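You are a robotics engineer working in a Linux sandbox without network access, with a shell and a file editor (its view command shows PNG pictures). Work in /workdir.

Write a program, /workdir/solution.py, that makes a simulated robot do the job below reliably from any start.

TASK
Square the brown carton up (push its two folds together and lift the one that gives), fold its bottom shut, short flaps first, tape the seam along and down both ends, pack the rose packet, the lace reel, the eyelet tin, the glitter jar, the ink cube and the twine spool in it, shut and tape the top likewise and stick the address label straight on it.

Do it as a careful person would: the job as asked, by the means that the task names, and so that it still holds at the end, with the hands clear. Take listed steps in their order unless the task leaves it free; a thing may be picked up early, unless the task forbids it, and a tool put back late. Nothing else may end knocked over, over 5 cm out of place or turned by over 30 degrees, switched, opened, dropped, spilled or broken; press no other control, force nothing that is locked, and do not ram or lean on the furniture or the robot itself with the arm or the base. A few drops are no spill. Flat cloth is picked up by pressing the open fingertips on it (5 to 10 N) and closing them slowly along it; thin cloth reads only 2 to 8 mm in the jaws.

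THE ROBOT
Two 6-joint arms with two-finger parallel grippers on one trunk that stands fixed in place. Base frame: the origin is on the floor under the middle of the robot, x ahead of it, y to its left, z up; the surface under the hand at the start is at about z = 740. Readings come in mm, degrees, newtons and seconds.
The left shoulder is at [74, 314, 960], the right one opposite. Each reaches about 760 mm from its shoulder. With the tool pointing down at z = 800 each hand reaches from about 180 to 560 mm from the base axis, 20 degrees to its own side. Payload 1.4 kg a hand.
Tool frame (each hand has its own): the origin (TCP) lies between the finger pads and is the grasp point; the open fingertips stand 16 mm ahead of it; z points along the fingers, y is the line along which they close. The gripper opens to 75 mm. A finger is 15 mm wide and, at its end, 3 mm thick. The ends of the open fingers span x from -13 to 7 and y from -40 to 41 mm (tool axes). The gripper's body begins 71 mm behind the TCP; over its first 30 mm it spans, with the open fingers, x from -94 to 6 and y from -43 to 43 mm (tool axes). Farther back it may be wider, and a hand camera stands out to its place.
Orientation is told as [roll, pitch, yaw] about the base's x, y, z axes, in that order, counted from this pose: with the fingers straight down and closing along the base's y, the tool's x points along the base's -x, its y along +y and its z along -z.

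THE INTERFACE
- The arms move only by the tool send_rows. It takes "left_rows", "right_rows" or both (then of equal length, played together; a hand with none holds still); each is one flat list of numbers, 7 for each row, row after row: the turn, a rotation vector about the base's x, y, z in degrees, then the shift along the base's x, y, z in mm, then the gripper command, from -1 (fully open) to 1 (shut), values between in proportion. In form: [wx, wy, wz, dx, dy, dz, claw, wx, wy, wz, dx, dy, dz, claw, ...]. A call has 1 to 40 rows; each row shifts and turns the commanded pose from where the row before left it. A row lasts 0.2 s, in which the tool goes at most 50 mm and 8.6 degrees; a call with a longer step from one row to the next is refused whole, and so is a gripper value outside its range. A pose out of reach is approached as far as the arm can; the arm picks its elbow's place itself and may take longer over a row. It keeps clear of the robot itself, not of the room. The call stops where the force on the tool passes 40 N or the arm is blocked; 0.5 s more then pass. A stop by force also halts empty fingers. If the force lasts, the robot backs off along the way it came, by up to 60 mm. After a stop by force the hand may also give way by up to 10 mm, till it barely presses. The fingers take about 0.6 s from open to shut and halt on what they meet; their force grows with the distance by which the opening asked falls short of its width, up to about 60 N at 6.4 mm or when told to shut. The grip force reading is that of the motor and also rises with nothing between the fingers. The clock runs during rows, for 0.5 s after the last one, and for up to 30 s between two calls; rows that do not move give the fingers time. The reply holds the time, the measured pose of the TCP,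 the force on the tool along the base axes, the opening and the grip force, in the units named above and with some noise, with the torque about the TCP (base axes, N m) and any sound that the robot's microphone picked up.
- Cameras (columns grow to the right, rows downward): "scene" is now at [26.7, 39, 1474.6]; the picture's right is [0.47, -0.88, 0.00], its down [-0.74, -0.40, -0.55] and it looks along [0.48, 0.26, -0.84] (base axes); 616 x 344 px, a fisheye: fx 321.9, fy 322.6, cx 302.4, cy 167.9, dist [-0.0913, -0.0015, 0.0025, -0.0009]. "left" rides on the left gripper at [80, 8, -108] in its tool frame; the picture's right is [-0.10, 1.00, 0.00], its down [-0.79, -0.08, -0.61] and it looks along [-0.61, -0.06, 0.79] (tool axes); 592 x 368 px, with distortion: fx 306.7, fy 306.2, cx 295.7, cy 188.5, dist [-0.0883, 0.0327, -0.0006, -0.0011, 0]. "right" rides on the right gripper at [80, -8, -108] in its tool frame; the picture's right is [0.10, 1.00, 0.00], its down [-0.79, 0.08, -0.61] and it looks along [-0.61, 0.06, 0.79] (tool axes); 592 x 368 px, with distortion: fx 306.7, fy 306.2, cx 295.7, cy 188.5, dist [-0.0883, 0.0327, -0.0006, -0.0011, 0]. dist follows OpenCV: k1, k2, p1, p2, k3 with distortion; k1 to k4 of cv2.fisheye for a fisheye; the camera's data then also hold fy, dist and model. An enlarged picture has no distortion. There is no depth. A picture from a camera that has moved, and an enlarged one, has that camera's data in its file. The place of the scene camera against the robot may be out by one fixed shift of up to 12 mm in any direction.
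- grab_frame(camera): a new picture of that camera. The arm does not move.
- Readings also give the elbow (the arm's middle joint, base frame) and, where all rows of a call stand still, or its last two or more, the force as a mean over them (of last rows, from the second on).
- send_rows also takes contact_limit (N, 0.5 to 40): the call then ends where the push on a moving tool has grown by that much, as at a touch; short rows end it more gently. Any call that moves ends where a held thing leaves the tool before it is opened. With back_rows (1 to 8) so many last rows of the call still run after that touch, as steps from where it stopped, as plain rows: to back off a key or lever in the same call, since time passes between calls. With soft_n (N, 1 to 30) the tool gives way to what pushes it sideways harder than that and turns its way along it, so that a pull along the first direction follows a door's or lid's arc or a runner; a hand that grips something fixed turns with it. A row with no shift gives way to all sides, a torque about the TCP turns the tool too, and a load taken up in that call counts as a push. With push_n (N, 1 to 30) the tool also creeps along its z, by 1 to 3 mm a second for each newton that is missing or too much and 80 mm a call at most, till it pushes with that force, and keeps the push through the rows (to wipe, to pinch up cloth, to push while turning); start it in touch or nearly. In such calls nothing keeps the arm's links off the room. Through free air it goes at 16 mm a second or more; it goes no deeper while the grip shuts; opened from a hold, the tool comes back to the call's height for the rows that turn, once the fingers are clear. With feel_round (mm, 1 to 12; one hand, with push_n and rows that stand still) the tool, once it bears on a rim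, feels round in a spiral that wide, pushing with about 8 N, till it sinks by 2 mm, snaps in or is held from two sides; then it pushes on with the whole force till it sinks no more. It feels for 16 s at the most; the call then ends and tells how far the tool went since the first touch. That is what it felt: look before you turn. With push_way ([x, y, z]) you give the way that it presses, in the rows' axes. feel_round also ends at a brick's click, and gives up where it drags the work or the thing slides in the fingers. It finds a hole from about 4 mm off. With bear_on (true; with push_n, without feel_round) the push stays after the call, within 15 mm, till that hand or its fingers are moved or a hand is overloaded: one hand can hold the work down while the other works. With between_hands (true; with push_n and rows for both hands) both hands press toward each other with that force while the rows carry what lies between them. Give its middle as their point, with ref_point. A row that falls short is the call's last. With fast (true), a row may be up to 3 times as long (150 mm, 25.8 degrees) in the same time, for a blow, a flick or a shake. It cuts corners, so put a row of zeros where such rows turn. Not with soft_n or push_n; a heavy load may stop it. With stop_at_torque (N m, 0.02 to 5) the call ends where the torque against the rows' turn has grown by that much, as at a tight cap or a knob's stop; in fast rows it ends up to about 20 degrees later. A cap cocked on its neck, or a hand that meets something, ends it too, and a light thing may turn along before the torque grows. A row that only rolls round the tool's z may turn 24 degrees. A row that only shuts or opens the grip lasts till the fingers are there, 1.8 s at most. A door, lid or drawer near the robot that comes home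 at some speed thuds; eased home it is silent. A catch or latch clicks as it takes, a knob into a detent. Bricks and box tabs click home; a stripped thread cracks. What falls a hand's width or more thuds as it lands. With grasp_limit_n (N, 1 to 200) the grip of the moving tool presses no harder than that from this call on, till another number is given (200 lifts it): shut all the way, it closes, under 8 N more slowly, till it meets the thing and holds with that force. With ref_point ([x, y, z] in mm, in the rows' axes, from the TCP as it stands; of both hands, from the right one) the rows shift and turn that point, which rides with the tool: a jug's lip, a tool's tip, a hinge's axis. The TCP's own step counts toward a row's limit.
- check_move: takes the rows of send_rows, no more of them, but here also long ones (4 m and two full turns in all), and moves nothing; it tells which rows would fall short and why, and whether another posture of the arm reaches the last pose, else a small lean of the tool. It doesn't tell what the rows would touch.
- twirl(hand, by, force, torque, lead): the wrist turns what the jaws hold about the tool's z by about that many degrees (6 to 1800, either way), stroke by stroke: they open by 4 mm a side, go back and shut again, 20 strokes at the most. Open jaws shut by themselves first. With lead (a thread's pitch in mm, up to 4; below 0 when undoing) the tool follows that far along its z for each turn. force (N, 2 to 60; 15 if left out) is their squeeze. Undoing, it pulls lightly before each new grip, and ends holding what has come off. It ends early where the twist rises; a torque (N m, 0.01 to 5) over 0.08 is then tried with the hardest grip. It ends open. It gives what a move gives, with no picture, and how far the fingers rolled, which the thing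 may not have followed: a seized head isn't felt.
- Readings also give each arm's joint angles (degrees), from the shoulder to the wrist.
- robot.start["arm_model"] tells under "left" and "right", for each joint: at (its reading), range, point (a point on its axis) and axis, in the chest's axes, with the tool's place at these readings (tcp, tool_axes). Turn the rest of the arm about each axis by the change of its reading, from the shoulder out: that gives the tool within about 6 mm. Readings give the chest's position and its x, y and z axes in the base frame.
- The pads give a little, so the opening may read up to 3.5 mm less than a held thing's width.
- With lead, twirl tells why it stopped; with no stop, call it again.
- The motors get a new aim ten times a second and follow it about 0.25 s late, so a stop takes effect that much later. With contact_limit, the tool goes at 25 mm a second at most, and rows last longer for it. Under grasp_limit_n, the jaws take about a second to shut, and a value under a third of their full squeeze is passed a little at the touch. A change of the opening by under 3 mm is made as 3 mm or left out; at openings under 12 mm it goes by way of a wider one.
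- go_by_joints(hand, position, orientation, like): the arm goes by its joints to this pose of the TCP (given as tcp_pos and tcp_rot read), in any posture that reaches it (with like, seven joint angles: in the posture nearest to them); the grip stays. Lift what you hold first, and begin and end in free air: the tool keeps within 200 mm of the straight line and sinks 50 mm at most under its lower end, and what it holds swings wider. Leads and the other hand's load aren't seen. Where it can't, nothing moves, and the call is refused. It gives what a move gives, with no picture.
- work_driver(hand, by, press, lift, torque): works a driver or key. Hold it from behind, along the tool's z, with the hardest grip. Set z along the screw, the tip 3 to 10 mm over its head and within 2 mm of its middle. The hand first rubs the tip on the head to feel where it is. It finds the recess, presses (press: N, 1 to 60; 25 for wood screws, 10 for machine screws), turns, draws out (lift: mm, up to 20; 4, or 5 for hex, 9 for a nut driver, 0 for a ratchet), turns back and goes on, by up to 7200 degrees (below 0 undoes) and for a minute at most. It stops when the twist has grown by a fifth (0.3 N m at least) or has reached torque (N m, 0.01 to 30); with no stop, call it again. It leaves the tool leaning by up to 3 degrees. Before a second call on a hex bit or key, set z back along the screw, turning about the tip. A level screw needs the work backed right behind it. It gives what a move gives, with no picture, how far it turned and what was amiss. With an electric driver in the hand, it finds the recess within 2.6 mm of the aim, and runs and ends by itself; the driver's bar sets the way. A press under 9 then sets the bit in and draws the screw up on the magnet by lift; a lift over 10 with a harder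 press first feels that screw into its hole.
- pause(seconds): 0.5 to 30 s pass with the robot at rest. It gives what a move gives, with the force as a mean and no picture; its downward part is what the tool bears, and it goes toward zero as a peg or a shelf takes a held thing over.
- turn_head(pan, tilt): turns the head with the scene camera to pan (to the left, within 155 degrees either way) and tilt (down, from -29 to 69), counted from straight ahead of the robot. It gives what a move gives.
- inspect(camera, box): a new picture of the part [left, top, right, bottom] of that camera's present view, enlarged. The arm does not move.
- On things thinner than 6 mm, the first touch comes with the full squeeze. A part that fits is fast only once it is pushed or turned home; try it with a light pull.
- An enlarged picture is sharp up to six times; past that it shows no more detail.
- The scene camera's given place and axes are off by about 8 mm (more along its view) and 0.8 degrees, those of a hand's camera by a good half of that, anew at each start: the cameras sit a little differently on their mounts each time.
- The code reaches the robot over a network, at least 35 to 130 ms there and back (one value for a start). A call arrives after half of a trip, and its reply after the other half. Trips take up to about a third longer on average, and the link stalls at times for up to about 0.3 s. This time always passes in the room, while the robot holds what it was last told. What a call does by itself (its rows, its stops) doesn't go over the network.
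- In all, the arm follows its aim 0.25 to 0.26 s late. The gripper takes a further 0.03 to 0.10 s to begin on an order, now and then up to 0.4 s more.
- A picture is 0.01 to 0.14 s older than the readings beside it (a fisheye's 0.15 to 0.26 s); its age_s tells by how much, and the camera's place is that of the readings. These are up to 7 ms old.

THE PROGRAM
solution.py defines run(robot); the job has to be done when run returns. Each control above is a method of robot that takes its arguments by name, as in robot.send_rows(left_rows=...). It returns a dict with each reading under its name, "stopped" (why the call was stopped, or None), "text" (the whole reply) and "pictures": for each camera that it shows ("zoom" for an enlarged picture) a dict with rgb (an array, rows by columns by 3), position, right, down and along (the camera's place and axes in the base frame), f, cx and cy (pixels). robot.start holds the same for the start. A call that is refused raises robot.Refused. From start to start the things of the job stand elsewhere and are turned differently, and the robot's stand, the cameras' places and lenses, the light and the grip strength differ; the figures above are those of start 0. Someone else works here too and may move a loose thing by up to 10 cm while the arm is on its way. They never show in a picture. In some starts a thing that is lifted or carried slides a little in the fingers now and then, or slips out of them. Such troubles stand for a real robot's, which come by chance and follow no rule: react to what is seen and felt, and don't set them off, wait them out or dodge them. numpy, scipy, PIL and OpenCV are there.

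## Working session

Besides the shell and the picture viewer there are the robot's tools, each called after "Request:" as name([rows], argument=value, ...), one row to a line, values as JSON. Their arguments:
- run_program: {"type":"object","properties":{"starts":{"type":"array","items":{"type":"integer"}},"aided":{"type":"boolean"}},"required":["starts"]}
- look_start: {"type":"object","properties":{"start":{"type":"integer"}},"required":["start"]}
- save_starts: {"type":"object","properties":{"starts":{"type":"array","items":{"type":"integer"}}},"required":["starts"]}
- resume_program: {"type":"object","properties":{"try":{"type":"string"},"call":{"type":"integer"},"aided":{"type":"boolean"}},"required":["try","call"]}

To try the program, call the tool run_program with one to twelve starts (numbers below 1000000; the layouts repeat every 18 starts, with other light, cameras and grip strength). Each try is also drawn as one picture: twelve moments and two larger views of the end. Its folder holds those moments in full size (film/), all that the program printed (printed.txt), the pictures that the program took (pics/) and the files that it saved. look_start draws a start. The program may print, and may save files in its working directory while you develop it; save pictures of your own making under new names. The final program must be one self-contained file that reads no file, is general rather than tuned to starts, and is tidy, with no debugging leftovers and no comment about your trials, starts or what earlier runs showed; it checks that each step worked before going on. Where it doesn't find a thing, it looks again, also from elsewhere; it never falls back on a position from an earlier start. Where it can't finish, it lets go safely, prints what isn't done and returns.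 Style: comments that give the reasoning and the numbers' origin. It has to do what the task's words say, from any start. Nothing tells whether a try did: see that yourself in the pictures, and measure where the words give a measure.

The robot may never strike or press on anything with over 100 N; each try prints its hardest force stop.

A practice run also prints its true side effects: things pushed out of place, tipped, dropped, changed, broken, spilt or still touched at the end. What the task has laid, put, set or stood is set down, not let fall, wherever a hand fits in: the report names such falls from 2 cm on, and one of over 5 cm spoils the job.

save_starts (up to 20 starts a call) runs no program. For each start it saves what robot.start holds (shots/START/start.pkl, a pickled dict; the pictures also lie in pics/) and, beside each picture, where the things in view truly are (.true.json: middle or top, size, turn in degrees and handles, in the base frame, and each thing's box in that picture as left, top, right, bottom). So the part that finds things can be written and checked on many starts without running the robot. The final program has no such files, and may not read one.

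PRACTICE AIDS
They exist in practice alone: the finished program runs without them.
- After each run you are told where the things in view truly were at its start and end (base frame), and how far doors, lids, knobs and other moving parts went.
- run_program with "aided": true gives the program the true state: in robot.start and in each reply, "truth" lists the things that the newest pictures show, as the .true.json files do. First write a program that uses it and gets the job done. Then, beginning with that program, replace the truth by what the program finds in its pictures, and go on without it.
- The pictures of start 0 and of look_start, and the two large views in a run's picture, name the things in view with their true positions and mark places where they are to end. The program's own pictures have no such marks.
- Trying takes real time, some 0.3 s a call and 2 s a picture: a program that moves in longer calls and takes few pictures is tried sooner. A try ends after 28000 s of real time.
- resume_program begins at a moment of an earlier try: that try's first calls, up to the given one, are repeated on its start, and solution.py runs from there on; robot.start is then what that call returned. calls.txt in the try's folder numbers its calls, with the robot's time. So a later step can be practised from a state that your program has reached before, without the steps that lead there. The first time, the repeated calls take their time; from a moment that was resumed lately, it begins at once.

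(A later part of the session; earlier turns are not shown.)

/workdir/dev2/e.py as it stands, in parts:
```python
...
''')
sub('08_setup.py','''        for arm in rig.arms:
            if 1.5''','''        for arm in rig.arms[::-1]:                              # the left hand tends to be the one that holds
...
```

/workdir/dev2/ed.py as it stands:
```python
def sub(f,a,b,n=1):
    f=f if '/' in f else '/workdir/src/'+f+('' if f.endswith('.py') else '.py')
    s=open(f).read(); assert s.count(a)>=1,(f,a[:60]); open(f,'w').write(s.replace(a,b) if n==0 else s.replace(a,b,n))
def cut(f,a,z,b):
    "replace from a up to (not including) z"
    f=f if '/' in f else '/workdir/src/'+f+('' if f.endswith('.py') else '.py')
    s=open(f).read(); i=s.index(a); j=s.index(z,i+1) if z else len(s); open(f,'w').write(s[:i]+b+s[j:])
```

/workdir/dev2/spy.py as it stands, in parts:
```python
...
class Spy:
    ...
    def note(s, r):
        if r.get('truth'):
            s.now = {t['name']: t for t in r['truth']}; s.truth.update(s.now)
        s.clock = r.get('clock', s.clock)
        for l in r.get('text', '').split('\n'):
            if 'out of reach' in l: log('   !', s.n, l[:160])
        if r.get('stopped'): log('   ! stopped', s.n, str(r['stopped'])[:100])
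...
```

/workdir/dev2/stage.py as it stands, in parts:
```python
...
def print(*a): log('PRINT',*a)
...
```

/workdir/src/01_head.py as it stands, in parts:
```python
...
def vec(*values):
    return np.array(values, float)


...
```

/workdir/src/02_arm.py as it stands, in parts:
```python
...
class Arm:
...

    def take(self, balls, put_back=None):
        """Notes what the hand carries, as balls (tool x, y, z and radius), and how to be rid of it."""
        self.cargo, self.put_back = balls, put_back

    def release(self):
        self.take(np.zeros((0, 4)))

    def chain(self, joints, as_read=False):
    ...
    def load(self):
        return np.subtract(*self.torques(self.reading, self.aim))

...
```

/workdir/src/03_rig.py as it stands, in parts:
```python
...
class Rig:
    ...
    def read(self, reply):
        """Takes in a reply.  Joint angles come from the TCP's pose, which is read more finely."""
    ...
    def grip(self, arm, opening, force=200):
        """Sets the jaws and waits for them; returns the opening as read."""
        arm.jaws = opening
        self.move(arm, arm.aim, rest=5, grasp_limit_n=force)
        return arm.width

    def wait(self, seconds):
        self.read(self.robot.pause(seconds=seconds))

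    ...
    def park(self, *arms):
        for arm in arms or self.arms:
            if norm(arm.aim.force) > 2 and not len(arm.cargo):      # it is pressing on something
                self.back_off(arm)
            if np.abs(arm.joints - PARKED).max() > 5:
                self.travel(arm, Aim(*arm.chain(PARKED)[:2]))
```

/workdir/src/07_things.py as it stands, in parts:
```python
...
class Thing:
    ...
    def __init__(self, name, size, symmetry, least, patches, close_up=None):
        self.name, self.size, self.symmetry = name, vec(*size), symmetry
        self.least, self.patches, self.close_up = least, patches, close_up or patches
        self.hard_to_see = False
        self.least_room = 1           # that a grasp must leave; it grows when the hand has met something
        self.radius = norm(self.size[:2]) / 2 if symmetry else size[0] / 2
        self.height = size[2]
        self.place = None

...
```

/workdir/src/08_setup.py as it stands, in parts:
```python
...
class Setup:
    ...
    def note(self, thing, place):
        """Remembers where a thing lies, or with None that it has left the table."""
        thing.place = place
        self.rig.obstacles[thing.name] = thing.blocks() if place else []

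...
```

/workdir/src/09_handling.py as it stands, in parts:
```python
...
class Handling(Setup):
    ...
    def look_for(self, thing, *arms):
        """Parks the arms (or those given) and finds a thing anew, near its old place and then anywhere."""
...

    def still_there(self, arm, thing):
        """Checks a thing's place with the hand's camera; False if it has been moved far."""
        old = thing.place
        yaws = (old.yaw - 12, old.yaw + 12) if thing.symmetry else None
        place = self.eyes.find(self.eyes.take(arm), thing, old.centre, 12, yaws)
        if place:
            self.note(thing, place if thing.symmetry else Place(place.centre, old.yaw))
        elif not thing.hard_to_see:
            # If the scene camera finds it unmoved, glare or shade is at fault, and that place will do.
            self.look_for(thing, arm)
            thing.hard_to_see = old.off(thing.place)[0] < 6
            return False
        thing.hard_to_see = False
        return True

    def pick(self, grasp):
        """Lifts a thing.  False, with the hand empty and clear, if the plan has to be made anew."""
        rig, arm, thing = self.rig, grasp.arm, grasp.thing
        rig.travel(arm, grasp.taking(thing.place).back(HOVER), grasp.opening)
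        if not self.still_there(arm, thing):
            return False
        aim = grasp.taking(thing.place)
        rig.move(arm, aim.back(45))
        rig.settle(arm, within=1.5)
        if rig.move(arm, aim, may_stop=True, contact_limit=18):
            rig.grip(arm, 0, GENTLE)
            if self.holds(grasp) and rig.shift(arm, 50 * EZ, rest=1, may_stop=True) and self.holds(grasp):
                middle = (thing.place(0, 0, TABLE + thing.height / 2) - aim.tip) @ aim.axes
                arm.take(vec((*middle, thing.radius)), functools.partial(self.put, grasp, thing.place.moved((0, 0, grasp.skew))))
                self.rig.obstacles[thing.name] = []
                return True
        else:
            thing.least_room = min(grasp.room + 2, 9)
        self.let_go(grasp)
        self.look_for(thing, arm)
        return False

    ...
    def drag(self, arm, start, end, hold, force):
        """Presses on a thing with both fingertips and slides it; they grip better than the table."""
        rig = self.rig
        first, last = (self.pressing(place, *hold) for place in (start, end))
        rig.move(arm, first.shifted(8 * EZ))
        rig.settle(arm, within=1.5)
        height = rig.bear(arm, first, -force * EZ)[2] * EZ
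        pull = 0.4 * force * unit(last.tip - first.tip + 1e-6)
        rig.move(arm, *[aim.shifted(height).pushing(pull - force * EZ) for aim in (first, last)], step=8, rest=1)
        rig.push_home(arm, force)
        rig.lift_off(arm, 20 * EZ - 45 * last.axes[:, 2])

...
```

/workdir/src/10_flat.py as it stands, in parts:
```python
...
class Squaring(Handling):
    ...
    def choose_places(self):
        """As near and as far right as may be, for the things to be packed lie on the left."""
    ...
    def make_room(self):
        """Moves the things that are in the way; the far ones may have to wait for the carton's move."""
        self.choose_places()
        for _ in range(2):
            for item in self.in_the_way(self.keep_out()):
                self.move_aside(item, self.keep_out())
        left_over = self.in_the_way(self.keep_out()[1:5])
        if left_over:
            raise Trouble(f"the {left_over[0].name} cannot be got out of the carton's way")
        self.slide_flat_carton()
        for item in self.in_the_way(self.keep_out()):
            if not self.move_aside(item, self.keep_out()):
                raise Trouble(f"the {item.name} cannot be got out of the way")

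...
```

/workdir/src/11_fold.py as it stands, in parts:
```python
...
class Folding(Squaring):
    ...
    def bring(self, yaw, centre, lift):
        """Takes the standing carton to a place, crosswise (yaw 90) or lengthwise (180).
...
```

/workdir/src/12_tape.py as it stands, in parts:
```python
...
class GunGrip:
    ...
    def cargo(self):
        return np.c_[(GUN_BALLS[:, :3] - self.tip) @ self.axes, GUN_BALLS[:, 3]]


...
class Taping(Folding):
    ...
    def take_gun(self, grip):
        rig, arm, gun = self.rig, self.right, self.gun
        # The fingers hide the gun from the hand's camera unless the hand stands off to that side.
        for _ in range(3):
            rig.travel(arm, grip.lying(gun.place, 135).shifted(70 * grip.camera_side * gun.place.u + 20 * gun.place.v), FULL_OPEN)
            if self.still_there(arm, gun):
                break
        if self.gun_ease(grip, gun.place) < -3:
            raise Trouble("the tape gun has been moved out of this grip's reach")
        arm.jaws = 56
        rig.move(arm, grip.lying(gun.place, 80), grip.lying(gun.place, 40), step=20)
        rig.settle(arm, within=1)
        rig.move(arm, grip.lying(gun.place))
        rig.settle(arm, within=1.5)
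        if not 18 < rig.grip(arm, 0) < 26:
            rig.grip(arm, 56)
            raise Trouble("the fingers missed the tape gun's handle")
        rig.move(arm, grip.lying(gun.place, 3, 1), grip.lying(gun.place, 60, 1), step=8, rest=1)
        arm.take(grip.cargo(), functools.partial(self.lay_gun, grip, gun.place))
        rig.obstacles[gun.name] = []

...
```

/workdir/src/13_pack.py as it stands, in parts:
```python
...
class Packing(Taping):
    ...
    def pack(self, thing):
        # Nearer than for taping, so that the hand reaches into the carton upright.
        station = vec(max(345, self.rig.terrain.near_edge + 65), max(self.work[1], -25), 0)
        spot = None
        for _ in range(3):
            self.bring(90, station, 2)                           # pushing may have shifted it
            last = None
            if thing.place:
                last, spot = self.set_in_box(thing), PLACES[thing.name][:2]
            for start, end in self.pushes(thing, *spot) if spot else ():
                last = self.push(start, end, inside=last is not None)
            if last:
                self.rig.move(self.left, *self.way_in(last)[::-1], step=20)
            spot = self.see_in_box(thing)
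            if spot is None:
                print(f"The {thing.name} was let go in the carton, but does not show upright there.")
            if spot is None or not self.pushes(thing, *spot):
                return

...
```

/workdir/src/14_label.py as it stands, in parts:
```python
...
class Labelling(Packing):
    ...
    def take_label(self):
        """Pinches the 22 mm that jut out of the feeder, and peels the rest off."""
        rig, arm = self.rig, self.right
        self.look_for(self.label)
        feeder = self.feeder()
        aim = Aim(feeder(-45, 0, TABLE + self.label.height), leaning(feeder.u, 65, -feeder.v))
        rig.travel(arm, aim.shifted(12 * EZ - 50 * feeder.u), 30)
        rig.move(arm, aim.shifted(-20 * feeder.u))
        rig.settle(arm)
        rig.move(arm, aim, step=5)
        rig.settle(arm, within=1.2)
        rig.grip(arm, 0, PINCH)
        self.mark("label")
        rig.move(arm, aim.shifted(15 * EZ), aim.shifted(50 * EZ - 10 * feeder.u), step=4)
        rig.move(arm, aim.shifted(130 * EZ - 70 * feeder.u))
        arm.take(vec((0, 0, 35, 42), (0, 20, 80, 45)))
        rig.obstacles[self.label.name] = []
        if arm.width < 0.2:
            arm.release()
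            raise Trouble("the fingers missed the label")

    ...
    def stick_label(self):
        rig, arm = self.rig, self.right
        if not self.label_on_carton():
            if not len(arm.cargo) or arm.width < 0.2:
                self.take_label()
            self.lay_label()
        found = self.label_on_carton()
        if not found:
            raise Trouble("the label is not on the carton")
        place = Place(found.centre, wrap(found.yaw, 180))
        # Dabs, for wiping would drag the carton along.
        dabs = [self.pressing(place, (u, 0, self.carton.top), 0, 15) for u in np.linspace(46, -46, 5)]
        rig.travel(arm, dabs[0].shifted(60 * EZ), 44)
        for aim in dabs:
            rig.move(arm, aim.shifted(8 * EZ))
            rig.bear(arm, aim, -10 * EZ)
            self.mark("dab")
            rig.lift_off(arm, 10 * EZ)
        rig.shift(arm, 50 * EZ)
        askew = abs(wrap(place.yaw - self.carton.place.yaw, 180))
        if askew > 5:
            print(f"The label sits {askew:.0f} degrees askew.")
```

```bash
cd /workdir/dev2; python3 - <<'E'
exec(open('ed.py').read())
sub('02_arm','''    def take(self, balls, put_back=None):
        """Notes what the hand carries, as balls (tool x, y, z and radius), and how to be rid of it."""
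        self.cargo, self.put_back = balls, put_back

    def release(self):
        self.take(np.zeros((0, 4)))
''','''    def take(self, thing, balls, put_back=None):
        """Notes what the hand carries, its bulk as balls (tool x, y, z and radius), and how to be rid of it."""
        self.held, self.cargo, self.put_back = thing, balls, put_back

    def release(self):
        self.take(None, np.zeros((0, 4)))
''')
sub('03_rig','and not len(arm.cargo):      #','and not arm.held:            #')
sub('09_handling','arm.take(vec((*middle, thing.radius)),','arm.take(thing, vec((*middle, thing.radius)),')
sub('12_tape','arm.take(grip.cargo(),','arm.take(gun, grip.cargo(),')
sub('14_label','arm.take(vec((0, 0, 35, 42)','arm.take(self.label, vec((0, 0, 35, 42)')
sub('14_label','if not len(arm.cargo) or arm.width < 0.2:','if not arm.held or arm.width < 0.2:')
sub('08_setup','''        rig = self.rig
        for arm in rig.arms[::-1]:                              # the left hand tends to be the one that holds
            if arm.put_back and arm.width < 15:                 # it has fallen out
                arm.release()
''','''        rig = self.rig
        rig.wait(2)                                             # jaws that have lost something shut by then
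        for arm in rig.arms[::-1]:                              # the left hand tends to be the one that holds
            if arm.put_back and arm.width < 15:
                arm.held.fallen = True
                arm.release()
''')
sub('08_setup','''        thing.place = place
        self.rig''','''        thing.place, thing.fallen = place, False
        self.rig''')
sub('07_things','''        self.hard_to_see = False
''','''        self.hard_to_see = self.fallen = False
''')
sub('09_handling','''    def still_there(self, arm, thing):''','''    def find_fallen(self):
        for item in self.items:
            if item.fallen:
                self.look_for(item)

    def still_there(self, arm, thing):''')
sub('10_flat','''        self.choose_places()
        for _ in range(2):''','''        self.find_fallen()
        self.choose_places()
        for _ in range(2):''')
sub('13_pack','''        spot = None
        for _ in range(3):
            self.bring(''','''        try:
            self.find_fallen()
        except Trouble:
            if not thing.fallen:
                raise
            self.note(thing, None)                               # it is not on the table, so it fell into the carton
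        spot = None
        for _ in range(3):
            self.bring(''')
sub('13_pack','''print(f"The {thing.name} was let go in the carton, but does not show upright there.")''','''print(f"The {thing.name} should be in the carton, but does not show upright there.")''')
E
grep -n "cargo" ../src/*.py | cut -c1-150; cat mk.py s1.py; cat lay.py | head -30; ./mk.py s1.py
```

```text
../src/02_arm.py:81:        self.held, self.cargo, self.put_back = thing, balls, put_back
../src/02_arm.py:166:        """Centres and radii of balls that cover the arm from the elbow on, with its cargo."""
../src/02_arm.py:174:        hand = np.r_[vec(*hand), self.cargo]
../src/12_tape.py:35:    def cargo(self):
../src/12_tape.py:92:        arm.take(gun, grip.cargo(), functools.partial(self.lay_gun, grip, gun.place))
#!/usr/bin/env python3
"mk.py STAGES.py [last] [run checkpoint]: joins src and the harness into solution.py"
import sys,glob,base64,zlib,re,pickle,py_compile
a=sys.argv[1:]; src=''.join(open(f).read() for f in sorted(glob.glob('/workdir/src/[0-9]*.py')))
top=re.findall(r'^class (\w+)',src,re.M)[-1]; state=''
if len(a)>3:
    raw=open(f'/workdir/runs/{a[2]}/k_{a[3]}.pkl','rb').read(); state=base64.b64encode(zlib.compress(raw)).decode(); print('resume',a[2],'call',dict(pickle.loads(raw)[1])['n'])
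d='/workdir/dev2/'
open('/workdir/solution.py','w').write(src+open(d+'spy.py').read()+f'TOP={top}\nLAST={a[1] if len(a)>1 else None!r}\nSTATE={state!r}\nFIRST={a[4] if len(a)>4 else None!r}\n'+open(d+'stage.py').read()+open(d+'s1.py').read()+(open(d+a[0]).read() if a[0]!='s1.py' else ''))
py_compile.compile('/workdir/solution.py',doraise=True)
NAMES=['find','room','square','bottom','over','spool','packet','jar','cube','tin','reel','top','gun','label']
def show(j):
    j.rig.park(); c=j.carton; v=j.eyes.take(around=[c.place(a,b,z) for a in(-170,170) for b in(-130,130) for z in (TABLE,c.top)]); cv2.imwrite(f'z{j.rig.robot.n:03d}.png',v.rgb[...,::-1])
def run(robot):
    play(robot,lambda j:[(n,lambda j,f=f:f()) for n,(_,f) in zip(NAMES,j.steps())]+[('show',show)]+MORE)
MORE=[]
exec(open('/workdir/dev2/lib.py').read())
def layout(n):
    T={}
    for f in sorted(glob.glob(f'/workdir/shots/{n}/pics/*.true.json')):
        for t in json.load(open(f))['things']: T[t['name']]=t
    return T
if __name__=='__main__':
    ims=[]
    for n in range(18):
        T=layout(n); im=np.full((230,420,3),255,np.uint8); k=.33
        P=lambda p:(int(200-p[1]*k),int(280-p[0]*k))
        for x in range(200,900,100): cv2.line(im,P((x,700)),P((x,-800)),(225,)*3)
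        for y in range(-600,601,200): cv2.line(im,P((100,y)),P((900,y)),(225,)*3)
        cv2.line(im,P((100,0)),P((900,0)),(170,)*3); cv2.line(im,P((400,700)),P((400,-800)),(170,)*3)
        for name,t in T.items():
            if name=='brown carton':
                p=Place(vec(*t['centre']),t['yaw']); cv2.polylines(im,[np.array([P(p(u,v,0)) for u,v in((-120,-137),(290,-137),(290,137),(-120,137))])],True,(150,90,0),2)
            elif name.startswith('brown'): continue
            elif 'size' in t and 'centre' in t:
                p=Place(vec(*t['centre']),t['yaw']); a,b=t['size'][0]/2,t['size'][1]/2
                cv2.polylines(im,[np.array([P(p(u,v,0)) for u,v in((-a,-b),(a,-b),(a,b),(-a,b))])],True,(0,0,200),1); cv2.putText(im,name.split()[-1][:2],P(p(-8,20,0)),0,.35,(200,0,0))
            elif 'centre' in t: cv2.circle(im,P(t['centre']),8,(200,0,0),2)
        cv2.putText(im,str(n),(4,18),0,.6,(0,0,0),2); cv2.rectangle(im,(0,0),(419,229),(0,0,0)); ims.append(im)
    mont(ims,4)
    print(sorted({k for n in range(18) for k in layout(n)}))
```

Request:
run_program(starts=[58,23,18,19], aided=true)

```text
start 58: the program ran to its end; ended at 1712 s after 857 calls; force stops 0; side effects: none; picture: runs/095_start58/film.png
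truly, at the start (base frame, mm): brown carton middle [413.0, -99.0, 742.0], turned -98.0 degrees; rose packet middle [594.0, -120.0, 757.0], turned -95.0 degrees; brown carton inside top [369.0, -94.0, 828.0], turned -98.0 degrees; lace reel middle [300.0, 111.0, 753.0], turned -5.0 degrees; eyelet tin middle [248.0, 195.0, 753.0], turned 177.0 degrees; glitter jar middle [523.0, 183.0, 759.0], turned -97.0 degrees; ink cube middle [386.0, 158.0, 752.0], turned -32.0 degrees; twine spool middle [528.0, 278.0, 759.0], turned 117.0 degrees; address label middle [626.0, -309.0, 815.0], turned -55.0 degrees; brown carton back bottom flap middle [298.0, -255.0, 752.0], turned to 0.0 degrees (shut 90.0, open 0.0); brown carton back wall middle [391.0, -268.0, 752.0], turned to 178.0 degrees (shut 90.0, open 0.0); brown carton front bottom flap middle [320.0, -87.0, 742.0], turned to 0.0 degrees (shut 90.0, open 0.0); brown carton left bottom flap middle [329.0, -53.0, 749.0], turned to 0.0 degrees (shut 90.0, open 0.0); brown carton left wall middle [418.0, -65.0, 749.0], turned to 2.0 degrees (shut 90.0, open 0.0); brown carton back top flap middle [484.0, -280.0, 752.0], turned to 0.0 degrees (shut 90.0, open 0.0); brown carton front top flap middle [506.0, -112.0, 742.0], turned to 0.0 degrees (shut 90.0, open 0.0)
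truly, at the end (base frame, mm): brown carton middle [389.0, -71.0, 792.0], turned 177.0 degrees; rose packet middle [397.0, -35.0, 763.0], turned 178.0 degrees; brown carton inside top [394.0, 15.0, 748.0], turned 177.0 degrees; lace reel middle [388.0, -10.0, 794.0], turned -70.0 degrees; eyelet tin middle [393.0, 56.0, 795.0], turned -130.0 degrees; glitter jar middle [381.0, 26.0, 763.0], turned 5.0 degrees; ink cube middle [433.0, 28.0, 759.0], turned -93.0 degrees; twine spool middle [400.0, 77.0, 762.0], turned 111.0 degrees; address label middle [626.0, -309.0, 815.0], turned -55.0 degrees; second stapler arm middle [416.0, 385.0, 781.0], turned to -0.0 degrees (shut 0.0, open 9.0); red tape gun middle [437.0, -521.0, 769.0], turned 1.0 degrees; parcel tape roll middle [435.0, -690.0, 764.0], turned -90.0 degrees; stapler middle [415.0, 385.0, 756.0], turned -5.0 degrees
truly, parts that move: brown carton back bottom flap turns from 90 (shut) to 0 (open) degrees: 0 at the start, -12.8 to 90.5 on the way, 90 at the end; brown carton back wall turns from 90 (shut) to 0 (open) degrees: 178 at the start, 45 to 178 on the way, 92.3 at the end; brown carton front bottom flap turns from 90 (shut) to 0 (open) degrees: 0 at the start, -0.1 to 90.4 on the way, 90 at the end; brown carton left bottom flap turns from 90 (shut) to 0 (open) degrees: 0 at the start, 0 to 158.6 on the way, 89.8 at the end; brown carton left wall turns from 90 (shut) to 0 (open) degrees: 2 at the start, 2 to 135 on the way, 87.8 at the end; brown carton back top flap turns from 90 (shut) to 0 (open) degrees: 0 at the start, -0.6 to 90.4 on the way, 90.4 at the end; brown carton front top flap turns from 90 (shut) to 0 (open) degrees: 0 at the start, -1.2 to 90.5 on the way, 90.4 at the end;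 second stapler arm turns from 0 (shut) to 9 (open) degrees: -0 at the start, -0 to -0 on the way, -0 at the end

start 23: the program ran to its end; ended at 1557 s after 815 calls; force stops 0; side effects: none; picture: runs/095_start23/film.png
truly, at the start (base frame, mm): brown carton middle [382.0, -89.0, 742.0], turned -97.0 degrees; rose packet middle [446.0, 140.0, 757.0], turned 75.0 degrees; brown carton inside top [337.0, -84.0, 828.0], turned -97.0 degrees; lace reel middle [260.0, 131.0, 753.0], turned -15.0 degrees; eyelet tin middle [345.0, 174.0, 753.0], turned 109.0 degrees; glitter jar middle [508.0, 296.0, 759.0], turned -116.0 degrees; ink cube middle [610.0, 64.0, 752.0], turned 134.0 degrees; twine spool middle [527.0, 140.0, 759.0], turned 74.0 degrees; address label middle [630.0, -285.0, 815.0], turned -85.0 degrees; brown carton front bottom flap middle [288.0, -78.0, 742.0], turned to 0.0 degrees (shut 90.0, open 0.0); brown carton left bottom flap middle [296.0, -44.0, 749.0], turned to 0.0 degrees (shut 90.0, open 0.0); brown carton back bottom flap middle [269.0, -247.0, 752.0], turned to 0.0 degrees (shut 90.0, open 0.0); brown carton left wall middle [386.0, -54.0, 749.0], turned to 2.0 degrees (shut 90.0, open 0.0); brown carton back wall middle [362.0, -258.0, 752.0], turned to 178.0 degrees (shut 90.0, open 0.0); brown carton front top flap middle [475.0, -100.0, 742.0], turned to 0.0 degrees (shut 90.0, open 0.0); brown carton left top flap middle [475.0, -64.0, 749.0], turned to 0.0 degrees (shut 90.0, open 0.0)
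truly, at the end (base frame, mm): brown carton middle [423.0, -69.0, 792.0], turned 177.0 degrees; rose packet middle [428.0, -41.0, 764.0], turned 178.0 degrees; brown carton inside top [428.0, 17.0, 748.0], turned 177.0 degrees; lace reel middle [419.0, -16.0, 795.0], turned 41.0 degrees; eyelet tin middle [421.0, 48.0, 795.0], turned 102.0 degrees; glitter jar middle [415.0, 21.0, 763.0], turned -119.0 degrees; ink cube middle [463.0, 24.0, 759.0], turned 176.0 degrees; twine spool middle [432.0, 78.0, 762.0], turned -158.0 degrees; address label middle [426.0, -26.0, 845.0], turned -92.0 degrees; second stapler arm middle [416.0, 385.0, 781.0], turned to -0.0 degrees (shut 0.0, open 9.0); parcel tape roll middle [435.0, -690.0, 764.0], turned -90.0 degrees; stapler middle [415.0, 385.0, 756.0], turned -5.0 degrees
truly, parts that move: brown carton front bottom flap turns from 90 (shut) to 0 (open) degrees: 0 at the start, -0.1 to 90.4 on the way, 90 at the end; brown carton left bottom flap turns from 90 (shut) to 0 (open) degrees: 0 at the start, -0.1 to 157.6 on the way, 89.7 at the end; brown carton back bottom flap turns from 90 (shut) to 0 (open) degrees: 0 at the start, -12.9 to 90.4 on the way, 90 at the end; brown carton left wall turns from 90 (shut) to 0 (open) degrees: 2 at the start, 2 to 135 on the way, 87.7 at the end; brown carton back wall turns from 90 (shut) to 0 (open) degrees: 178 at the start, 45 to 178 on the way, 92.3 at the end; brown carton front top flap turns from 90 (shut) to 0 (open) degrees: 0 at the start, 0 to 90.4 on the way, 90.3 at the end; brown carton left top flap turns from 90 (shut) to 0 (open) degrees: 0 at the start, 0 to 157.4 on the way, 95.7 at the end; second stapler arm turns from 0 (shut) to 9 (open) degrees: -0 at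 the start, -0 to -0 on the way, -0 at the end

start 18: the program ran to its end; ended at 814 s after 388 calls; force stops 0; side effects: none; picture: runs/095_start18/film.png
truly, at the start (base frame, mm): brown carton middle [405.0, 35.0, 742.0], turned -90.0 degrees; rose packet middle [387.0, 220.0, 757.0], turned 75.0 degrees; brown carton inside top [360.0, 35.0, 828.0], turned -90.0 degrees; lace reel middle [267.0, 219.0, 753.0], turned 16.0 degrees; eyelet tin middle [332.0, 386.0, 753.0], turned 11.0 degrees; glitter jar middle [620.0, 325.0, 759.0], turned 45.0 degrees; ink cube middle [603.0, 218.0, 752.0], turned 109.0 degrees; twine spool middle [607.0, 117.0, 759.0], turned -140.0 degrees; address label middle [640.0, -180.0, 815.0], turned -90.0 degrees; brown carton front bottom flap middle [311.0, 35.0, 742.0], turned to 0.0 degrees (shut 90.0, open 0.0); brown carton back bottom flap middle [311.0, -135.0, 752.0], turned to 0.0 degrees (shut 90.0, open 0.0); brown carton left bottom flap middle [315.0, 70.0, 749.0], turned to 0.0 degrees (shut 90.0, open 0.0); brown carton back wall middle [405.0, -135.0, 752.0], turned to 178.0 degrees (shut 90.0, open 0.0); brown carton left wall middle [405.0, 70.0, 749.0], turned to 2.0 degrees (shut 90.0, open 0.0); brown carton front top flap middle [499.0, 35.0, 742.0], turned to 0.0 degrees (shut 90.0, open 0.0); brown carton back top flap middle [499.0, -135.0, 752.0], turned to 0.0 degrees (shut 90.0, open 0.0)
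truly, at the end (base frame, mm): brown carton middle [409.0, -91.0, 876.0], turned 4.0 degrees; rose packet middle [262.0, 319.0, 757.0], turned 4.0 degrees; brown carton inside top [402.0, -4.0, 921.0], turned 4.0 degrees; lace reel middle [267.0, 219.0, 753.0], turned 16.0 degrees; eyelet tin middle [332.0, 386.0, 753.0], turned 11.0 degrees; glitter jar middle [620.0, 325.0, 759.0], turned 45.0 degrees; ink cube middle [603.0, 218.0, 752.0], turned 109.0 degrees; twine spool middle [419.0, 312.0, 759.0], turned -112.0 degrees; address label middle [640.0, -180.0, 815.0], turned -90.0 degrees; second stapler arm middle [417.0, 485.0, 781.0], turned to -0.0 degrees (shut 0.0, open 9.0); parcel tape roll middle [435.0, -590.0, 764.0], turned -90.0 degrees; red tape gun middle [331.0, -329.0, 769.0], turned 65.0 degrees; stapler middle [415.0, 485.0, 756.0], turned -5.0 degrees
truly, parts that move: brown carton front bottom flap turns from 90 (shut) to 0 (open) degrees: 0 at the start, -0.1 to 90.4 on the way, 90.4 at the end; brown carton back bottom flap turns from 90 (shut) to 0 (open) degrees: 0 at the start, -12.8 to 90.4 on the way, 90.4 at the end; brown carton left bottom flap turns from 90 (shut) to 0 (open) degrees: 0 at the start, -0.4 to 159.4 on the way, 96.8 at the end; brown carton back wall turns from 90 (shut) to 0 (open) degrees: 178 at the start, 45 to 178 on the way, 92.2 at the end; brown carton left wall turns from 90 (shut) to 0 (open) degrees: 2 at the start, 2 to 129 on the way, 87.8 at the end; brown carton front top flap turns from 90 (shut) to 0 (open) degrees: 0 at the start, -0.7 to 1.1 on the way, -0 at the end; brown carton back top flap turns from 90 (shut) to 0 (open) degrees: 0 at the start, -0.1 to 0.2 on the way, 0.2 at the end;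 second stapler arm turns from 0 (shut) to 9 (open) degrees: -0 at the start, -0 to -0 on the way, -0 at the end

start 19: the program ran to its end; ended at 1703 s after 845 calls; force stops 0; side effects: none; picture: runs/095_start19/film.png
truly, at the start (base frame, mm): brown carton middle [454.0, 8.0, 742.0], turned -78.0 degrees; rose packet middle [617.0, 363.0, 757.0], turned 134.0 degrees; brown carton inside top [410.0, -2.0, 828.0], turned -78.0 degrees; lace reel middle [335.0, 168.0, 753.0], turned 90.0 degrees; eyelet tin middle [420.0, 217.0, 753.0], turned 70.0 degrees; glitter jar middle [413.0, 353.0, 759.0], turned 172.0 degrees; ink cube middle [559.0, 221.0, 752.0], turned 86.0 degrees; twine spool middle [633.0, 150.0, 759.0], turned -155.0 degrees; address label middle [711.0, -242.0, 815.0], turned -111.0 degrees; brown carton front bottom flap middle [362.0, -12.0, 742.0], turned to 0.0 degrees (shut 90.0, open 0.0); brown carton left bottom flap middle [359.0, 24.0, 749.0], turned to 0.0 degrees (shut 90.0, open 0.0); brown carton back bottom flap middle [397.0, -178.0, 752.0], turned to 0.0 degrees (shut 90.0, open 0.0); brown carton left wall middle [447.0, 42.0, 749.0], turned to 2.0 degrees (shut 90.0, open 0.0); brown carton back wall middle [489.0, -159.0, 752.0], turned to 178.0 degrees (shut 90.0, open 0.0); brown carton front top flap middle [546.0, 27.0, 742.0], turned to 0.0 degrees (shut 90.0, open 0.0); brown carton left top flap middle [535.0, 60.0, 749.0], turned to 0.0 degrees (shut 90.0, open 0.0)
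truly, at the end (base frame, mm): brown carton middle [402.0, -62.0, 792.0], turned 178.0 degrees; rose packet middle [405.0, -33.0, 764.0], turned 179.0 degrees; brown carton inside top [405.0, 24.0, 748.0], turned 178.0 degrees; lace reel middle [396.0, -9.0, 795.0], turned 53.0 degrees; eyelet tin middle [398.0, 56.0, 795.0], turned 109.0 degrees; glitter jar middle [390.0, 29.0, 763.0], turned 161.0 degrees; ink cube middle [437.0, 33.0, 759.0], turned 88.0 degrees; twine spool middle [402.0, 87.0, 762.0], turned -138.0 degrees; address label middle [403.0, -18.0, 845.0], turned -92.0 degrees; second stapler arm middle [466.0, 435.0, 781.0], turned to -0.0 degrees (shut 0.0, open 9.0); red tape gun middle [449.0, -458.0, 769.0], turned 2.0 degrees; parcel tape roll middle [485.0, -640.0, 764.0], turned -90.0 degrees
truly, parts that move: brown carton front bottom flap turns from 90 (shut) to 0 (open) degrees: 0 at the start, -0.1 to 90.4 on the way, 90 at the end; brown carton left bottom flap turns from 90 (shut) to 0 (open) degrees: 0 at the start, 0 to 157.5 on the way, 89.7 at the end; brown carton back bottom flap turns from 90 (shut) to 0 (open) degrees: 0 at the start, -12.8 to 90.4 on the way, 90 at the end; brown carton left wall turns from 90 (shut) to 0 (open) degrees: 2 at the start, 2 to 135 on the way, 87.8 at the end; brown carton back wall turns from 90 (shut) to 0 (open) degrees: 178 at the start, 45 to 178 on the way, 92.2 at the end; brown carton front top flap turns from 90 (shut) to 0 (open) degrees: 0 at the start, 0 to 90.4 on the way, 90.4 at the end; brown carton left top flap turns from 90 (shut) to 0 (open) degrees: 0 at the start, 0 to 156.4 on the way, 95.2 at the end; second stapler arm turns from 0 (shut) to 9 (open) degrees: -0 at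 the start, -0 to -0 on the way, -0 at the end
```

```bash
cd /workdir; for s in 58 23 18 19; do echo "#### $s"; grep -A2 "PRINT\|^==\|!" runs/095_start$s/out.txt | grep "PRINT\| line\|!\|== label\|== fail\|real\|trouble" | cut -c1-260; tail -1 runs/095_start$s/out.txt; done; sed -n '/== gun/,$p' runs/095_start58/out.txt | cut -c1-200
```

```text
#### 58
   ! stopped 84 stopped in row 7 (right hand): the held thing left the tool; the commanded pose is now the measured 
PRINT At 1701 s: the right hand cannot reach [ 570. -351.  827.].
 line 2596, in stick_label  line 2555, in take_label  line 566, in travel
  @ trouble 849 t1701 [389.0, -71.0, 792.0] 177.0 90
PRINT At 1708 s: the right hand cannot reach [ 570. -351.  827.].
 line 2596, in stick_label  line 2555, in take_label  line 566, in travel
  @ trouble 855 t1708 [389.0, -71.0, 792.0] 177.0 90
== fail call 857 t1712
real 2166
real 2166
#### 23
== label call 813 t1552
real 2046
real 2046
#### 18
PRINT At 716 s: the tape did not take hold all the way.
 line 2253, in tape_shut
  @ trouble 350 t716 [409.0, -90.0, 876.0] 4.0 90
PRINT At 781 s: the right hand cannot reach [ 532.   12. 1137.].
 line 2248, in tape_shut  line 2295, in tape_seam  line 2279, in roll  line 2712, in follow  line 434, in follow
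  @ trouble 377 t781 [409.0, -91.0, 876.0] 4.0 90 lbf=96.8 lw=87.8 bbf=90.4 fbf=90.4 rbf=95.3 | l [5.5 0.  3.5] F[-3.  1. 18.] w74.9 | r [-2.7 -1.4  0. ] F[-6. -1. -7.] w21.8
== fail call 388 t814
real 1028
real 1028
#### 19
== label call 843 t1697
real 2162
real 2162
== gun call 844 t1701
  see 845 [403.5  24.1] -1.9 corner 92.3 [91.9 91.5] [89.6 90. ]  score 0.85 off 0 0
  @ seen 846 t1701 [389.0, -71.0, 792.0] 177.0 90
PRINT At 1701 s: the right hand cannot reach [ 570. -351.  827.].
 line 2596, in stick_label  line 2555, in take_label  line 566, in travel
  @ trouble 849 t1701 [389.0, -71.0, 792.0] 177.0 90
  see 851 [403.5  24.1] -1.9 corner 92.3 [91.9 91.4] [89.5 90. ]  score 0.85 off 0 0
  @ seen 852 t1708 [389.0, -71.0, 792.0] 177.0 90
PRINT At 1708 s: the right hand cannot reach [ 570. -351.  827.].
 line 2596, in stick_label  line 2555, in take_label  line 566, in travel
  @ trouble 855 t1708 [389.0, -71.0, 792.0] 177.0 90
  File "solution.py", line 2744, in attempt
  File "solution.py", line 1285, in attempt
  File "solution.py", line 2596, in stick_label
  File "solution.py", line 2555, in take_label
  File "solution.py", line 566, in travel
<run_path>.Trouble: the right hand cannot reach [ 570. -351.  827.]
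  @ fail 857 t1712 [389.0, -71.0, 792.0] 177.0 90
== fail call 857 t1712
real 2166
```

```bash
cd /workdir; sed -n '/== room/,$p' runs/095_start18/out.txt | grep -v "^    f" | cut -c1-190 | grep -v "@ push\|@ seen"
```

```text
== room call 114 t228
  flat [405.   28.7] -91.0 [405.0, 35.0, 742.0]
  @ pinned 133 t257 [411.0, 34.0, 742.0] -91.0 0 | l [-1.3 -2.6  0.9] F[ 3. -1. 12.] w74.2 | r [ 0.9  0.  -1.2] F[-0.  0.  0.] w74.9
  @ lifted 138 t268 [409.0, 39.0, 742.0] -90.0 0 lw=13.8 | l [-2.3 -0.2  0.6] F[ 0.  1. 12.] w74.2 | r [ 1.1 -2.  -3.6] F[-2. -3. -0.] w74.9
  @ stop 148 t285 [408.0, 39.0, 750.0] -89.0 4 lw=4.7 | l [ 0.4  0.7 -0.7] F[4. 1. 9.] w0.0 | r [ 1.1 -1.6 -3.4] F[-0. -1. -1.] w74.9
  @ bent 179 t335 [407.0, -46.0, 749.0] -91.0 4 rw=124.9 lw=124.9 | l [-1.   0.3  1.3] F[0. 1. 0.] w0.0 | r [-1.1  6.2 -2. ] F[-3. -4. -0.] w0.0
  @ alone 183 t342 [407.0, -49.0, 742.0] -91.0 0 rw=125 | l [ 0.6 -3.1 -3. ] F[-0. -0. -1.] w0.0 | r [-0.5  0.7 -1. ] F[-0. -0.  2.] w0.0
  @ held 186 t356 [407.0, -44.0, 742.0] -91.0 0 rw=135 | l [ 0.7 -3.3 -1.9] F[2. 0. 0.] w0.0 | r [-1.1 -7.2  2.4] F[-0. -2.  6.] w0.0
  @ freed 189 t363 [406.0, -41.0, 742.0] -91.0 0 lw=94.1 | l [ 0.6 -3.3 -1.9] F[ 1.  0. -0.] w0.0 | r [-0.3  0.9 -1.8] F[ 0.  1. -2.] w0.0
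  see 193 [404.1 -47.5] -92.3 corner 94.0 [0.4 0.8] [1.9 0.1]  score 0.96 off 15 1
  @ pinched 200 t388 [406.0, -41.0, 742.0] -91.0 0 bbf=-12.8 rw=93.5 lw=93.5 | l [ 1.8 -4.1 13. ] F[ 0. -1.  3.] w3.3
  see 206 [401.  -11.6] -90.8 corner 89.8 [1.  0.1] [0.  3.6]  score 0.94 off 10 1
 ok erect 207 t407
== square call 207 t407
  see 208 [402.  -11.8] -90.4 corner 89.4 [0.9 0.3] [0.  4.6]  score 0.92 off 1 0
 ok bring 209 t407
  see 210 [402.  -11.8] -90.4 corner 89.4 [0.9 0.3] [0.  4.7]  score 0.92 off 0 0
  @ shorts 216 t439 [313.0, -5.0, 876.0] -89.0 90 rbf=156.9 lbf=159.4 lw=89.2 rw=89.2 | l [3.1 1.5 1.3] F[-2. -2.  0.] w0.0 | r [2.3 2.5 1. ] F[-2.  2.  1.] w0.0
 ok fold_shorts 218 t443
  see 221 [401.9 -12.1] -90.3 corner 89.2 [92. 92.] [-1.2  4.6]  score 0.93 off 0 0
  see 232 [398.4 -16.8] 0.5 corner 87.6 [92. 92.] [-0.1  1.8]  score 0.81 off 5 0
 ok bring 233 t483
  still tape gun True score 0.66 off 3 0
  see 250 [398.2 -17.2] 0.4 corner 87.5 [91.8 92.1] [0.1 1.5]  score 0.67 off 0 0
  @ longs 255 t536 [399.0, -94.0, 876.0] 1.0 90 bbf=90.4 fbf=90.4 rbf=95.4 lbf=96.8 rw=87.7 lw=87.7 | l [ 2.2  7.5 -0.2] F[ 5.  4. 11.] w0.0 | r [-0.5 -3.8 -1.5] F[ 2. -6. 13.] w0.0
  see 261 [401.2 -14.2] 0.1 corner 87.3 [91.8 92.1] [51.2 52.3]  score 0.79 off 4 0
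  @ longs 265 t561 [399.0, -95.0, 876.0] 1.0 90 bbf=90.4 rbf=95.4 fbf=51.4 lbf=96.8 rw=87.7 lw=87.7 | l [ 2.2  2.5 -0. ] F[ 4. -0.  9.] w0.0
  @ longs 268 t570 [399.0, -95.0, 876.0] 1.0 90 bbf=90.4 fbf=90.4 rbf=95.3 lbf=96.8 rw=87.7 lw=87.7 | l [2.4 2.1 0.1] F[ 1. -0.  9.] w0.0 | r [ 1.2 -0.6 -1. ] F[-0. -1.  9.] w0.0
  @ astride 272 t580 [399.0, -95.0, 876.0] 1.0 90 fbf=90.4 lbf=96.8 lw=87.7 bbf=90.4 rbf=95.3 rw=87.7 | l [ 5.2 -0.7  3. ] F[-2.  0. 10.] w74.9 | r [ 1.3 -0.1 -1. ] F[1. 1. 8.] w0.0
  still tape gun True score 0.76 off 2 0
   286  135.0  36.0 70 (0, 0)  -> u  130.0 v -2.3 z  33.9 e 70.9 [ 2.5  1.2  1.1  0.1  0.  -0.1] L [ 4. -2.  4.]
   287  160.0  10.0 73 (0, 0)  -> u  157.7 v -0.8 z   6.3 e 73.7 [ 3.7  1.6  2.9  0.3  0.  -0.1] L [ 4. -2.  4.]
   288  152.0 -54.0 75 (0, 0)  -> u  149.8 v -1.1 z -56.4 e 76.1 [ 4.7  2.1  4.1  0.4  0.  -0.1] L [ 4. -2.  4.]
   289  136.0 -54.0 75 (-3, 0) -> u  136.6 v  1.7 z -51.6 e 76.0 [ 4.7  1.3  2.9  0.2  0.  -0.1] L [ 5. -1.  4.]
   290  136.0 -54.0 75 (-9, 0) -> u  139.1 v  1.0 z -51.8 e 75.8 [ 4.7  0.8  1.9 -0.1 -0.   0.1] L [ 5. -1.  4.]
   291  136.0 -46.0 75 (-9, 0) -> u  138.9 v  1.6 z -45.1 e 76.0 [ 4.7 -0.   1.4 -0.4 -0.   0.4] L [ 5. -1.  4.]
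   292  136.0 -36.0 75 (-9, 0) -> u  139.0 v  0.4 z -36.3 e 76.1 [ 4.7 -0.2  1.5 -0.3 -0.   0.5] L [ 5. -1.  4.]
   293  136.0 -26.0 75 (-9, 0) -> u  139.2 v -0.2 z -24.8 e 76.1 [ 4.7 -0.2  0.9 -0.2 -0.   0.8] L [ 5. -1.  4.]
   294  136.0 -14.0 75 (-9, 0) -> u  138.9 v -1.6 z -13.8 e 76.2 [ 4.7  0.7  0.8 -0.1 -0.   1. ] L [ 5. -1.  4.] : rip
   295  136.0 -12.0 75 (-1, 0) -> u  136.1 v -2.3 z -14.4 e 76.5 [4.7 1.8 2.  0.1 0.  0.7] L [ 4. -1.  4.]
   296  139.0  18.0 73 (0, 0)  -> u  139.1 v -0.3 z  19.1 e 74.0 [4.7 1.9 1.5 0.2 0.  0.2] L [ 5. -1.  4.]
   297  106.0  20.0 72 (0, 0)  -> u  105.2 v  0.0 z  17.7 e 73.2 [5.1 1.9 2.6 0.4 0.  0. ] L [ 5. -1.  4.]
   298  106.0  12.5 72 (0, -4) -> u  103.9 v  2.0 z  12.8 e 73.1 [6.1 0.9 2.6 0.3 0.  0. ] L [ 5. -1.  4.]
   299  104.0  12.5 72 (0, -9) -> u  104.6 v  0.4 z  13.7 e 73.0 [ 5.8  0.8  2.6  0.3  0.  -0. ] L [ 5. -1.  4.]
   300   90.0  12.5 72 (0, -9) -> u   97.8 v -0.7 z  13.9 e 71.9 [ 1.9  1.1  2.6  0.3  0.  -0. ] L [ 5. -1.  4.] : rip
   301   76.0  12.5 72 (0, -9) -> u   85.7 v -2.0 z  13.7 e 71.1 [-3.   2.1  2.6  0.5  0.   0. ] L [ 5. -1.  4.] : rip
   302   62.0  12.5 72 (0, -9) -> u   66.3 v -1.6 z  13.6 e 71.2 [-5.1  2.9  2.6  0.6  0.   0.2] L [ 5. -1.  4.] : rip
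  @ half 303 t633 [399.0, -95.0, 876.0] 1.0 90 lbf=96.8 lw=87.7 bbf=90.4 fbf=90.4 rbf=95.3 | l [ 4.9 -1.4  3.6] F[-1.  1. 17.] w74.9 | r [ 4.6 -1.1 -2.1] F[5. 1. 4.] w21.8
   309   48.0  12.5 69 (0, -9) -> u   46.0 v  0.1 z  13.6 e 69.5 [-4.1  2.9  2.6  0.5  0.   0.4] L [2. 2. 2.] : rip
   310   33.8  12.5 67 (0, -9) -> u   33.0 v  0.6 z  13.3 e 66.8 [-3.8  2.6  2.6  0.4  0.   0.4] L [2. 2. 2.] : rip
   311   19.6  12.5 64 (0, -9) -> u   16.7 v -1.1 z  13.2 e 64.6 [-2.3  3.2  2.6  0.4  0.   0.5] L [2. 2. 2.]
   312    5.5  12.5 61 (0, -9) -> u    2.7 v  0.8 z  13.3 e 62.4 [-0.9  2.8  2.6  0.4  0.   0.4] L [2. 2. 2.] : rip
   313   -8.7  12.5 58 (0, -9) -> u   -9.9 v  0.5 z  12.8 e 59.5 [-0.3  2.5  2.6  0.3  0.   0.4] L [2. 2. 2.] : rip
   314  -22.9  12.5 56 (0, -9) -> u  -22.4 v  0.8 z  12.8 e 56.7 [-0.6  2.1  2.6  0.4  0.   0.5] L [2. 2. 2.]
   315  -37.1  12.5 53 (0, -9) -> u  -38.1 v  0.7 z  13.0 e 54.2 [-0.1  1.8  2.6  0.4  0.   0.5] L [2. 2. 2.] : rip
   316  -51.3  12.5 50 (0, -9) -> u  -53.3 v  0.1 z  12.9 e 51.6 [0.9 1.7 2.6 0.4 0.  0.3] L [2. 2. 2.] : rip
   317  -65.5  12.5 48 (0, -9) -> u  -66.2 v  0.3 z  12.7 e 48.7 [1.3 1.5 2.6 0.4 0.  0.5] L [2. 2. 2.] : rip
   318  -79.6  12.5 45 (0, -9) -> u  -79.4 v  0.7 z  12.5 e 46.1 [1.2 1.2 2.6 0.4 0.  0.4] L [2. 2. 2.]
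   319  -93.8  12.5 42 (0, -9) -> u  -94.8 v -0.1 z  12.4 e 43.6 [1.7 1.2 2.6 0.3 0.  0.3] L [2. 2. 2.] : rip
   320 -108.0  12.5 40 (0, -9) -> u -108.8 v  0.2 z  12.3 e 40.7 [2.1 1.1 2.6 0.2 0.  0.4] L [2. 2. 2.] : rip
   321 -112.0  12.5 40 (0, -1) -> u -112.1 v -1.8 z   9.8 e 40.9 [2.1 2.  2.6 0.6 0.  0.2] L [2. 2. 2.]
   322 -140.0  14.0 40 (0, 0)  -> u -139.9 v -2.8 z  14.0 e 40.1 [ 2.   3.4  2.6  1.1  0.  -0. ] L [2. 2. 2.]
   323 -146.0 -19.7 40 (0, 0)  -> u -143.8 v -2.7 z -21.3 e 39.9 [ 1.   4.7  3.4  1.5  0.  -0.1] L [2. 2. 2.]
   324 -136.0 -18.7 40 (3, 0)  -> u -138.0 v -1.1 z -21.3 e 40.4 [ 1.   5.3  4.8  1.5  0.  -0.2] L [2. 1. 2.] : rip
   325 -136.0 -18.7 42 (9, 0)  -> u -133.1 v -4.8 z -18.6 e 41.7 [1.  7.7 4.7 1.8 0.  0.2] L [2. 1. 2.]
   326 -136.0 -25.7 42 (9, 0)  -> u -132.4 v -1.2 z -22.5 e 41.6 [1.  8.3 3.1 1.5 0.  0.5] L [2. 1. 2.]
   327 -136.0 -33.7 42 (9, 0)  -> u -132.4 v  1.4 z -29.0 e 41.4 [1.  7.6 0.8 1.2 0.  0.6] L [2. 1. 2.]
   328 -136.0 -42.7 42 (9, 0)  -> u -132.2 v  4.5 z -39.0 e 41.4 [ 1.   5.4 -1.1  0.8  0.   0.7] L [2. 1. 2.]
   329 -136.0 -51.7 42 (9, 0)  -> u -132.4 v  5.9 z -47.9 e 41.3 [ 1.   2.4 -3.   0.4  0.   0.4] L [2. 1. 2.]
  @ near 330 t678 [409.0, -90.0, 876.0] 4.0 90 bbf=90.4 lbf=96.8 fbf=90.4 lw=87.8 rbf=95.3 | l [2.4 1.5 1.9] F[ 3. -1. 15.] w0.0 | r [0.9 1.  3.5] F[-10.   0.  -0.] w21.8
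   331 -136.0 -50.7 48 (5, 0)  -> u -131.9 v  0.7 z -51.4 e 46.9 [ 1.   2.1 -2.6  0.6  0.   0.1] L [2. 1. 2.]
   332 -136.0 -50.7 54 (5, 0)  -> u -133.4 v  0.4 z -53.1 e 53.4 [ 1.   1.9 -1.4  0.6  0.  -0.1] L [2. 1. 2.] : snap
   333 -136.0 -50.7 60 (5, 0)  -> u -136.1 v -0.0 z -53.7 e 59.9 [ 1.   1.9  0.1  0.7  0.  -0.3] L [2. 1. 2.]
   334 -150.0 -50.0 62 (0, 0)  -> u -153.4 v -3.9 z -55.8 e 62.9 [ 2.6  3.8  3.1  1.   0.  -0.2] L [3. 2. 2.]
   335 -165.0 -20.0 62 (0, 0)  -> u -166.3 v  0.2 z -20.8 e 62.4 [ 3.3  3.8  3.5  1.   0.  -0.3] L [3. 2. 2.]
   336 -165.0  40.0 62 (0, 0)  -> u -165.1 v -1.7 z  38.3 e 62.8 [ 3.4  4.6  4.3  1.1  0.  -0.3] L [3. 2. 2.]
  @ taped 339 t693 [409.0, -90.0, 876.0] 4.0 90 bbf=90.4 lbf=96.8 rbf=95.3 fbf=90.4 lw=87.8 | l [ 3.2  1.3 -1.6] F[-0. -1. -3.] w0.0 | r [-0.8 -1.8 -4.7] F[-0.  0. -5.] w21.8
  see 347 [406.2  -9.8] 3.4 corner 87.0 [91.8 92.1] [90. 90.]  score 0.80 off 7 3
  tape share 1.00 rips 14
PRINT At 716 s: the tape did not take hold all the way.
 line 2253, in tape_shut
  @ trouble 350 t716 [409.0, -90.0, 876.0] 4.0 90
  see 353 [405.9 -10.2] 3.2 corner 86.9 [91.8 92.1] [84.5 90. ]  score 0.89 off 0 0
  @ longs 357 t732 [409.0, -93.0, 876.0] 4.0 90 bbf=90.4 rbf=95.3 fbf=90.4 lbf=96.8 rw=87.8 lw=87.8 | l [ 4.8  6.3 -0.2] F[-3.  3.  9.] w0.0
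  @ longs 360 t741 [409.0, -92.0, 876.0] 4.0 90 fbf=90.4 bbf=90.4 rbf=95.3 lbf=96.8 rw=87.8 lw=87.8 | l [ 4.8  6.7 -0.2] F[-1.  5. 10.] w0.0 | r [ 1.8 -6.5 -1.3] F[-1. -6. 12.] w0.0
  @ astride 364 t752 [409.0, -88.0, 876.0] 4.0 90 fbf=90.4 lbf=96.8 lw=87.8 bbf=90.4 rbf=95.3 rw=87.8 | l [4.2 0.9 2.7] F[-1.  2. 16.] w74.9 | r [ 2.1 -2.8 -1.1] F[-1. -2. 10.] w0.0
  still tape gun True score 0.75 off 2 0
   376  135.0  36.0 70 (0, 0)  -> u  130.0 v -1.6 z  35.7 e 70.7 [ 2.4  1.   0.2  0.1  0.  -0.1] L [5. 0. 3.]
PRINT At 781 s: the right hand cannot reach [ 532.   12. 1137.].
 line 2248, in tape_shut  line 2295, in tape_seam  line 2279, in roll  line 2712, in follow  line 434, in follow
  @ trouble 377 t781 [409.0, -91.0, 876.0] 4.0 90 lbf=96.8 lw=87.8 bbf=90.4 fbf=90.4 rbf=95.3 | l [5.5 0.  3.5] F[-3.  1. 18.] w74.9 | r [-2.7 -1.4  0. ] F[-6. -1. -7.] w21.8
  File "solution.py", line 2248, in tape_shut
  File "solution.py", line 2295, in tape_seam
  File "solution.py", line 2279, in roll
  File "solution.py", line 2712, in follow
  File "solution.py", line 434, in follow
<run_path>.Trouble: the right hand cannot reach [ 532.   12. 1137.]
  @ fail 388 t814 [409.0, -91.0, 876.0] 4.0 90
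== fail call 388 t814
real 1028
```

```bash
cd /workdir; sed -n 1,14p runs/095_start58/out.txt | cut -c1-200; for n in $(seq 0 17); do python3 - <<E
import json,glob
T={}
for f in sorted(glob.glob('shots/$n/pics/*.true.json')):
    for t in json.load(open(f))['things']: T[t['name']]=t
l=T.get('address label'); print($n, l and (l['centre'],l['yaw']))
E
done; nproc
```

```text
 ok calibrate 69 t130
 ok survey 77 t130
== find call 77 t130
   ! stopped 84 stopped in row 7 (right hand): the held thing left the tool; the commanded pose is now the measured 
  pick rose packet right 40 False 75.0 score 0.75 89
  pick rose packet right 35 True 50.8 score 0.73 96
  put [337. 248.]
  pick lace reel right 10 True 53.0 score 0.79 107
  put [313. 152.]
  pick ink cube right 30 True 50.3 score 0.49 118
  put [249. 272.]
  flat [428.8 -89.9] -96.3 [413.0, -99.0, 742.0]
  drag [428.8 -89.9] -96.3 [417. -30.] -90.0 (((110.0, -70, 753.0), np.float64(146.52084297243252), 40), 8)
    f 128 r [ 350.7 -187.5  765.5] F[0. 0. 0.] lag[-1.1 -0.8 -1.7] read[-1. -2.  2.] w75.0
0 ([640.0, -180.0, 815.0], -90.0)
1 ([711.0, -242.0, 815.0], -111.0)
2 None
3 ([724.0, -234.0, 815.0], -86.0)
4 ([626.0, -309.0, 815.0], -55.0)
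5 ([630.0, -285.0, 815.0], -85.0)
6 ([590.0, -330.0, 815.0], -90.0)
7 ([575.0, -297.0, 815.0], -73.0)
8 ([657.0, -388.0, 815.0], -104.0)
9 ([603.0, -312.0, 815.0], -77.0)
10 ([695.0, -306.0, 815.0], -117.0)
11 ([748.0, -164.0, 815.0], -88.0)
12 ([739.0, -254.0, 815.0], -90.0)
13 ([653.0, -276.0, 815.0], -93.0)
14 ([740.0, -380.0, 815.0], -90.0)
15 ([690.0, -280.0, 815.0], -90.0)
16 ([690.0, -230.0, 815.0], -90.0)
17 ([570.0, -327.0, 815.0], -98.0)
2
```

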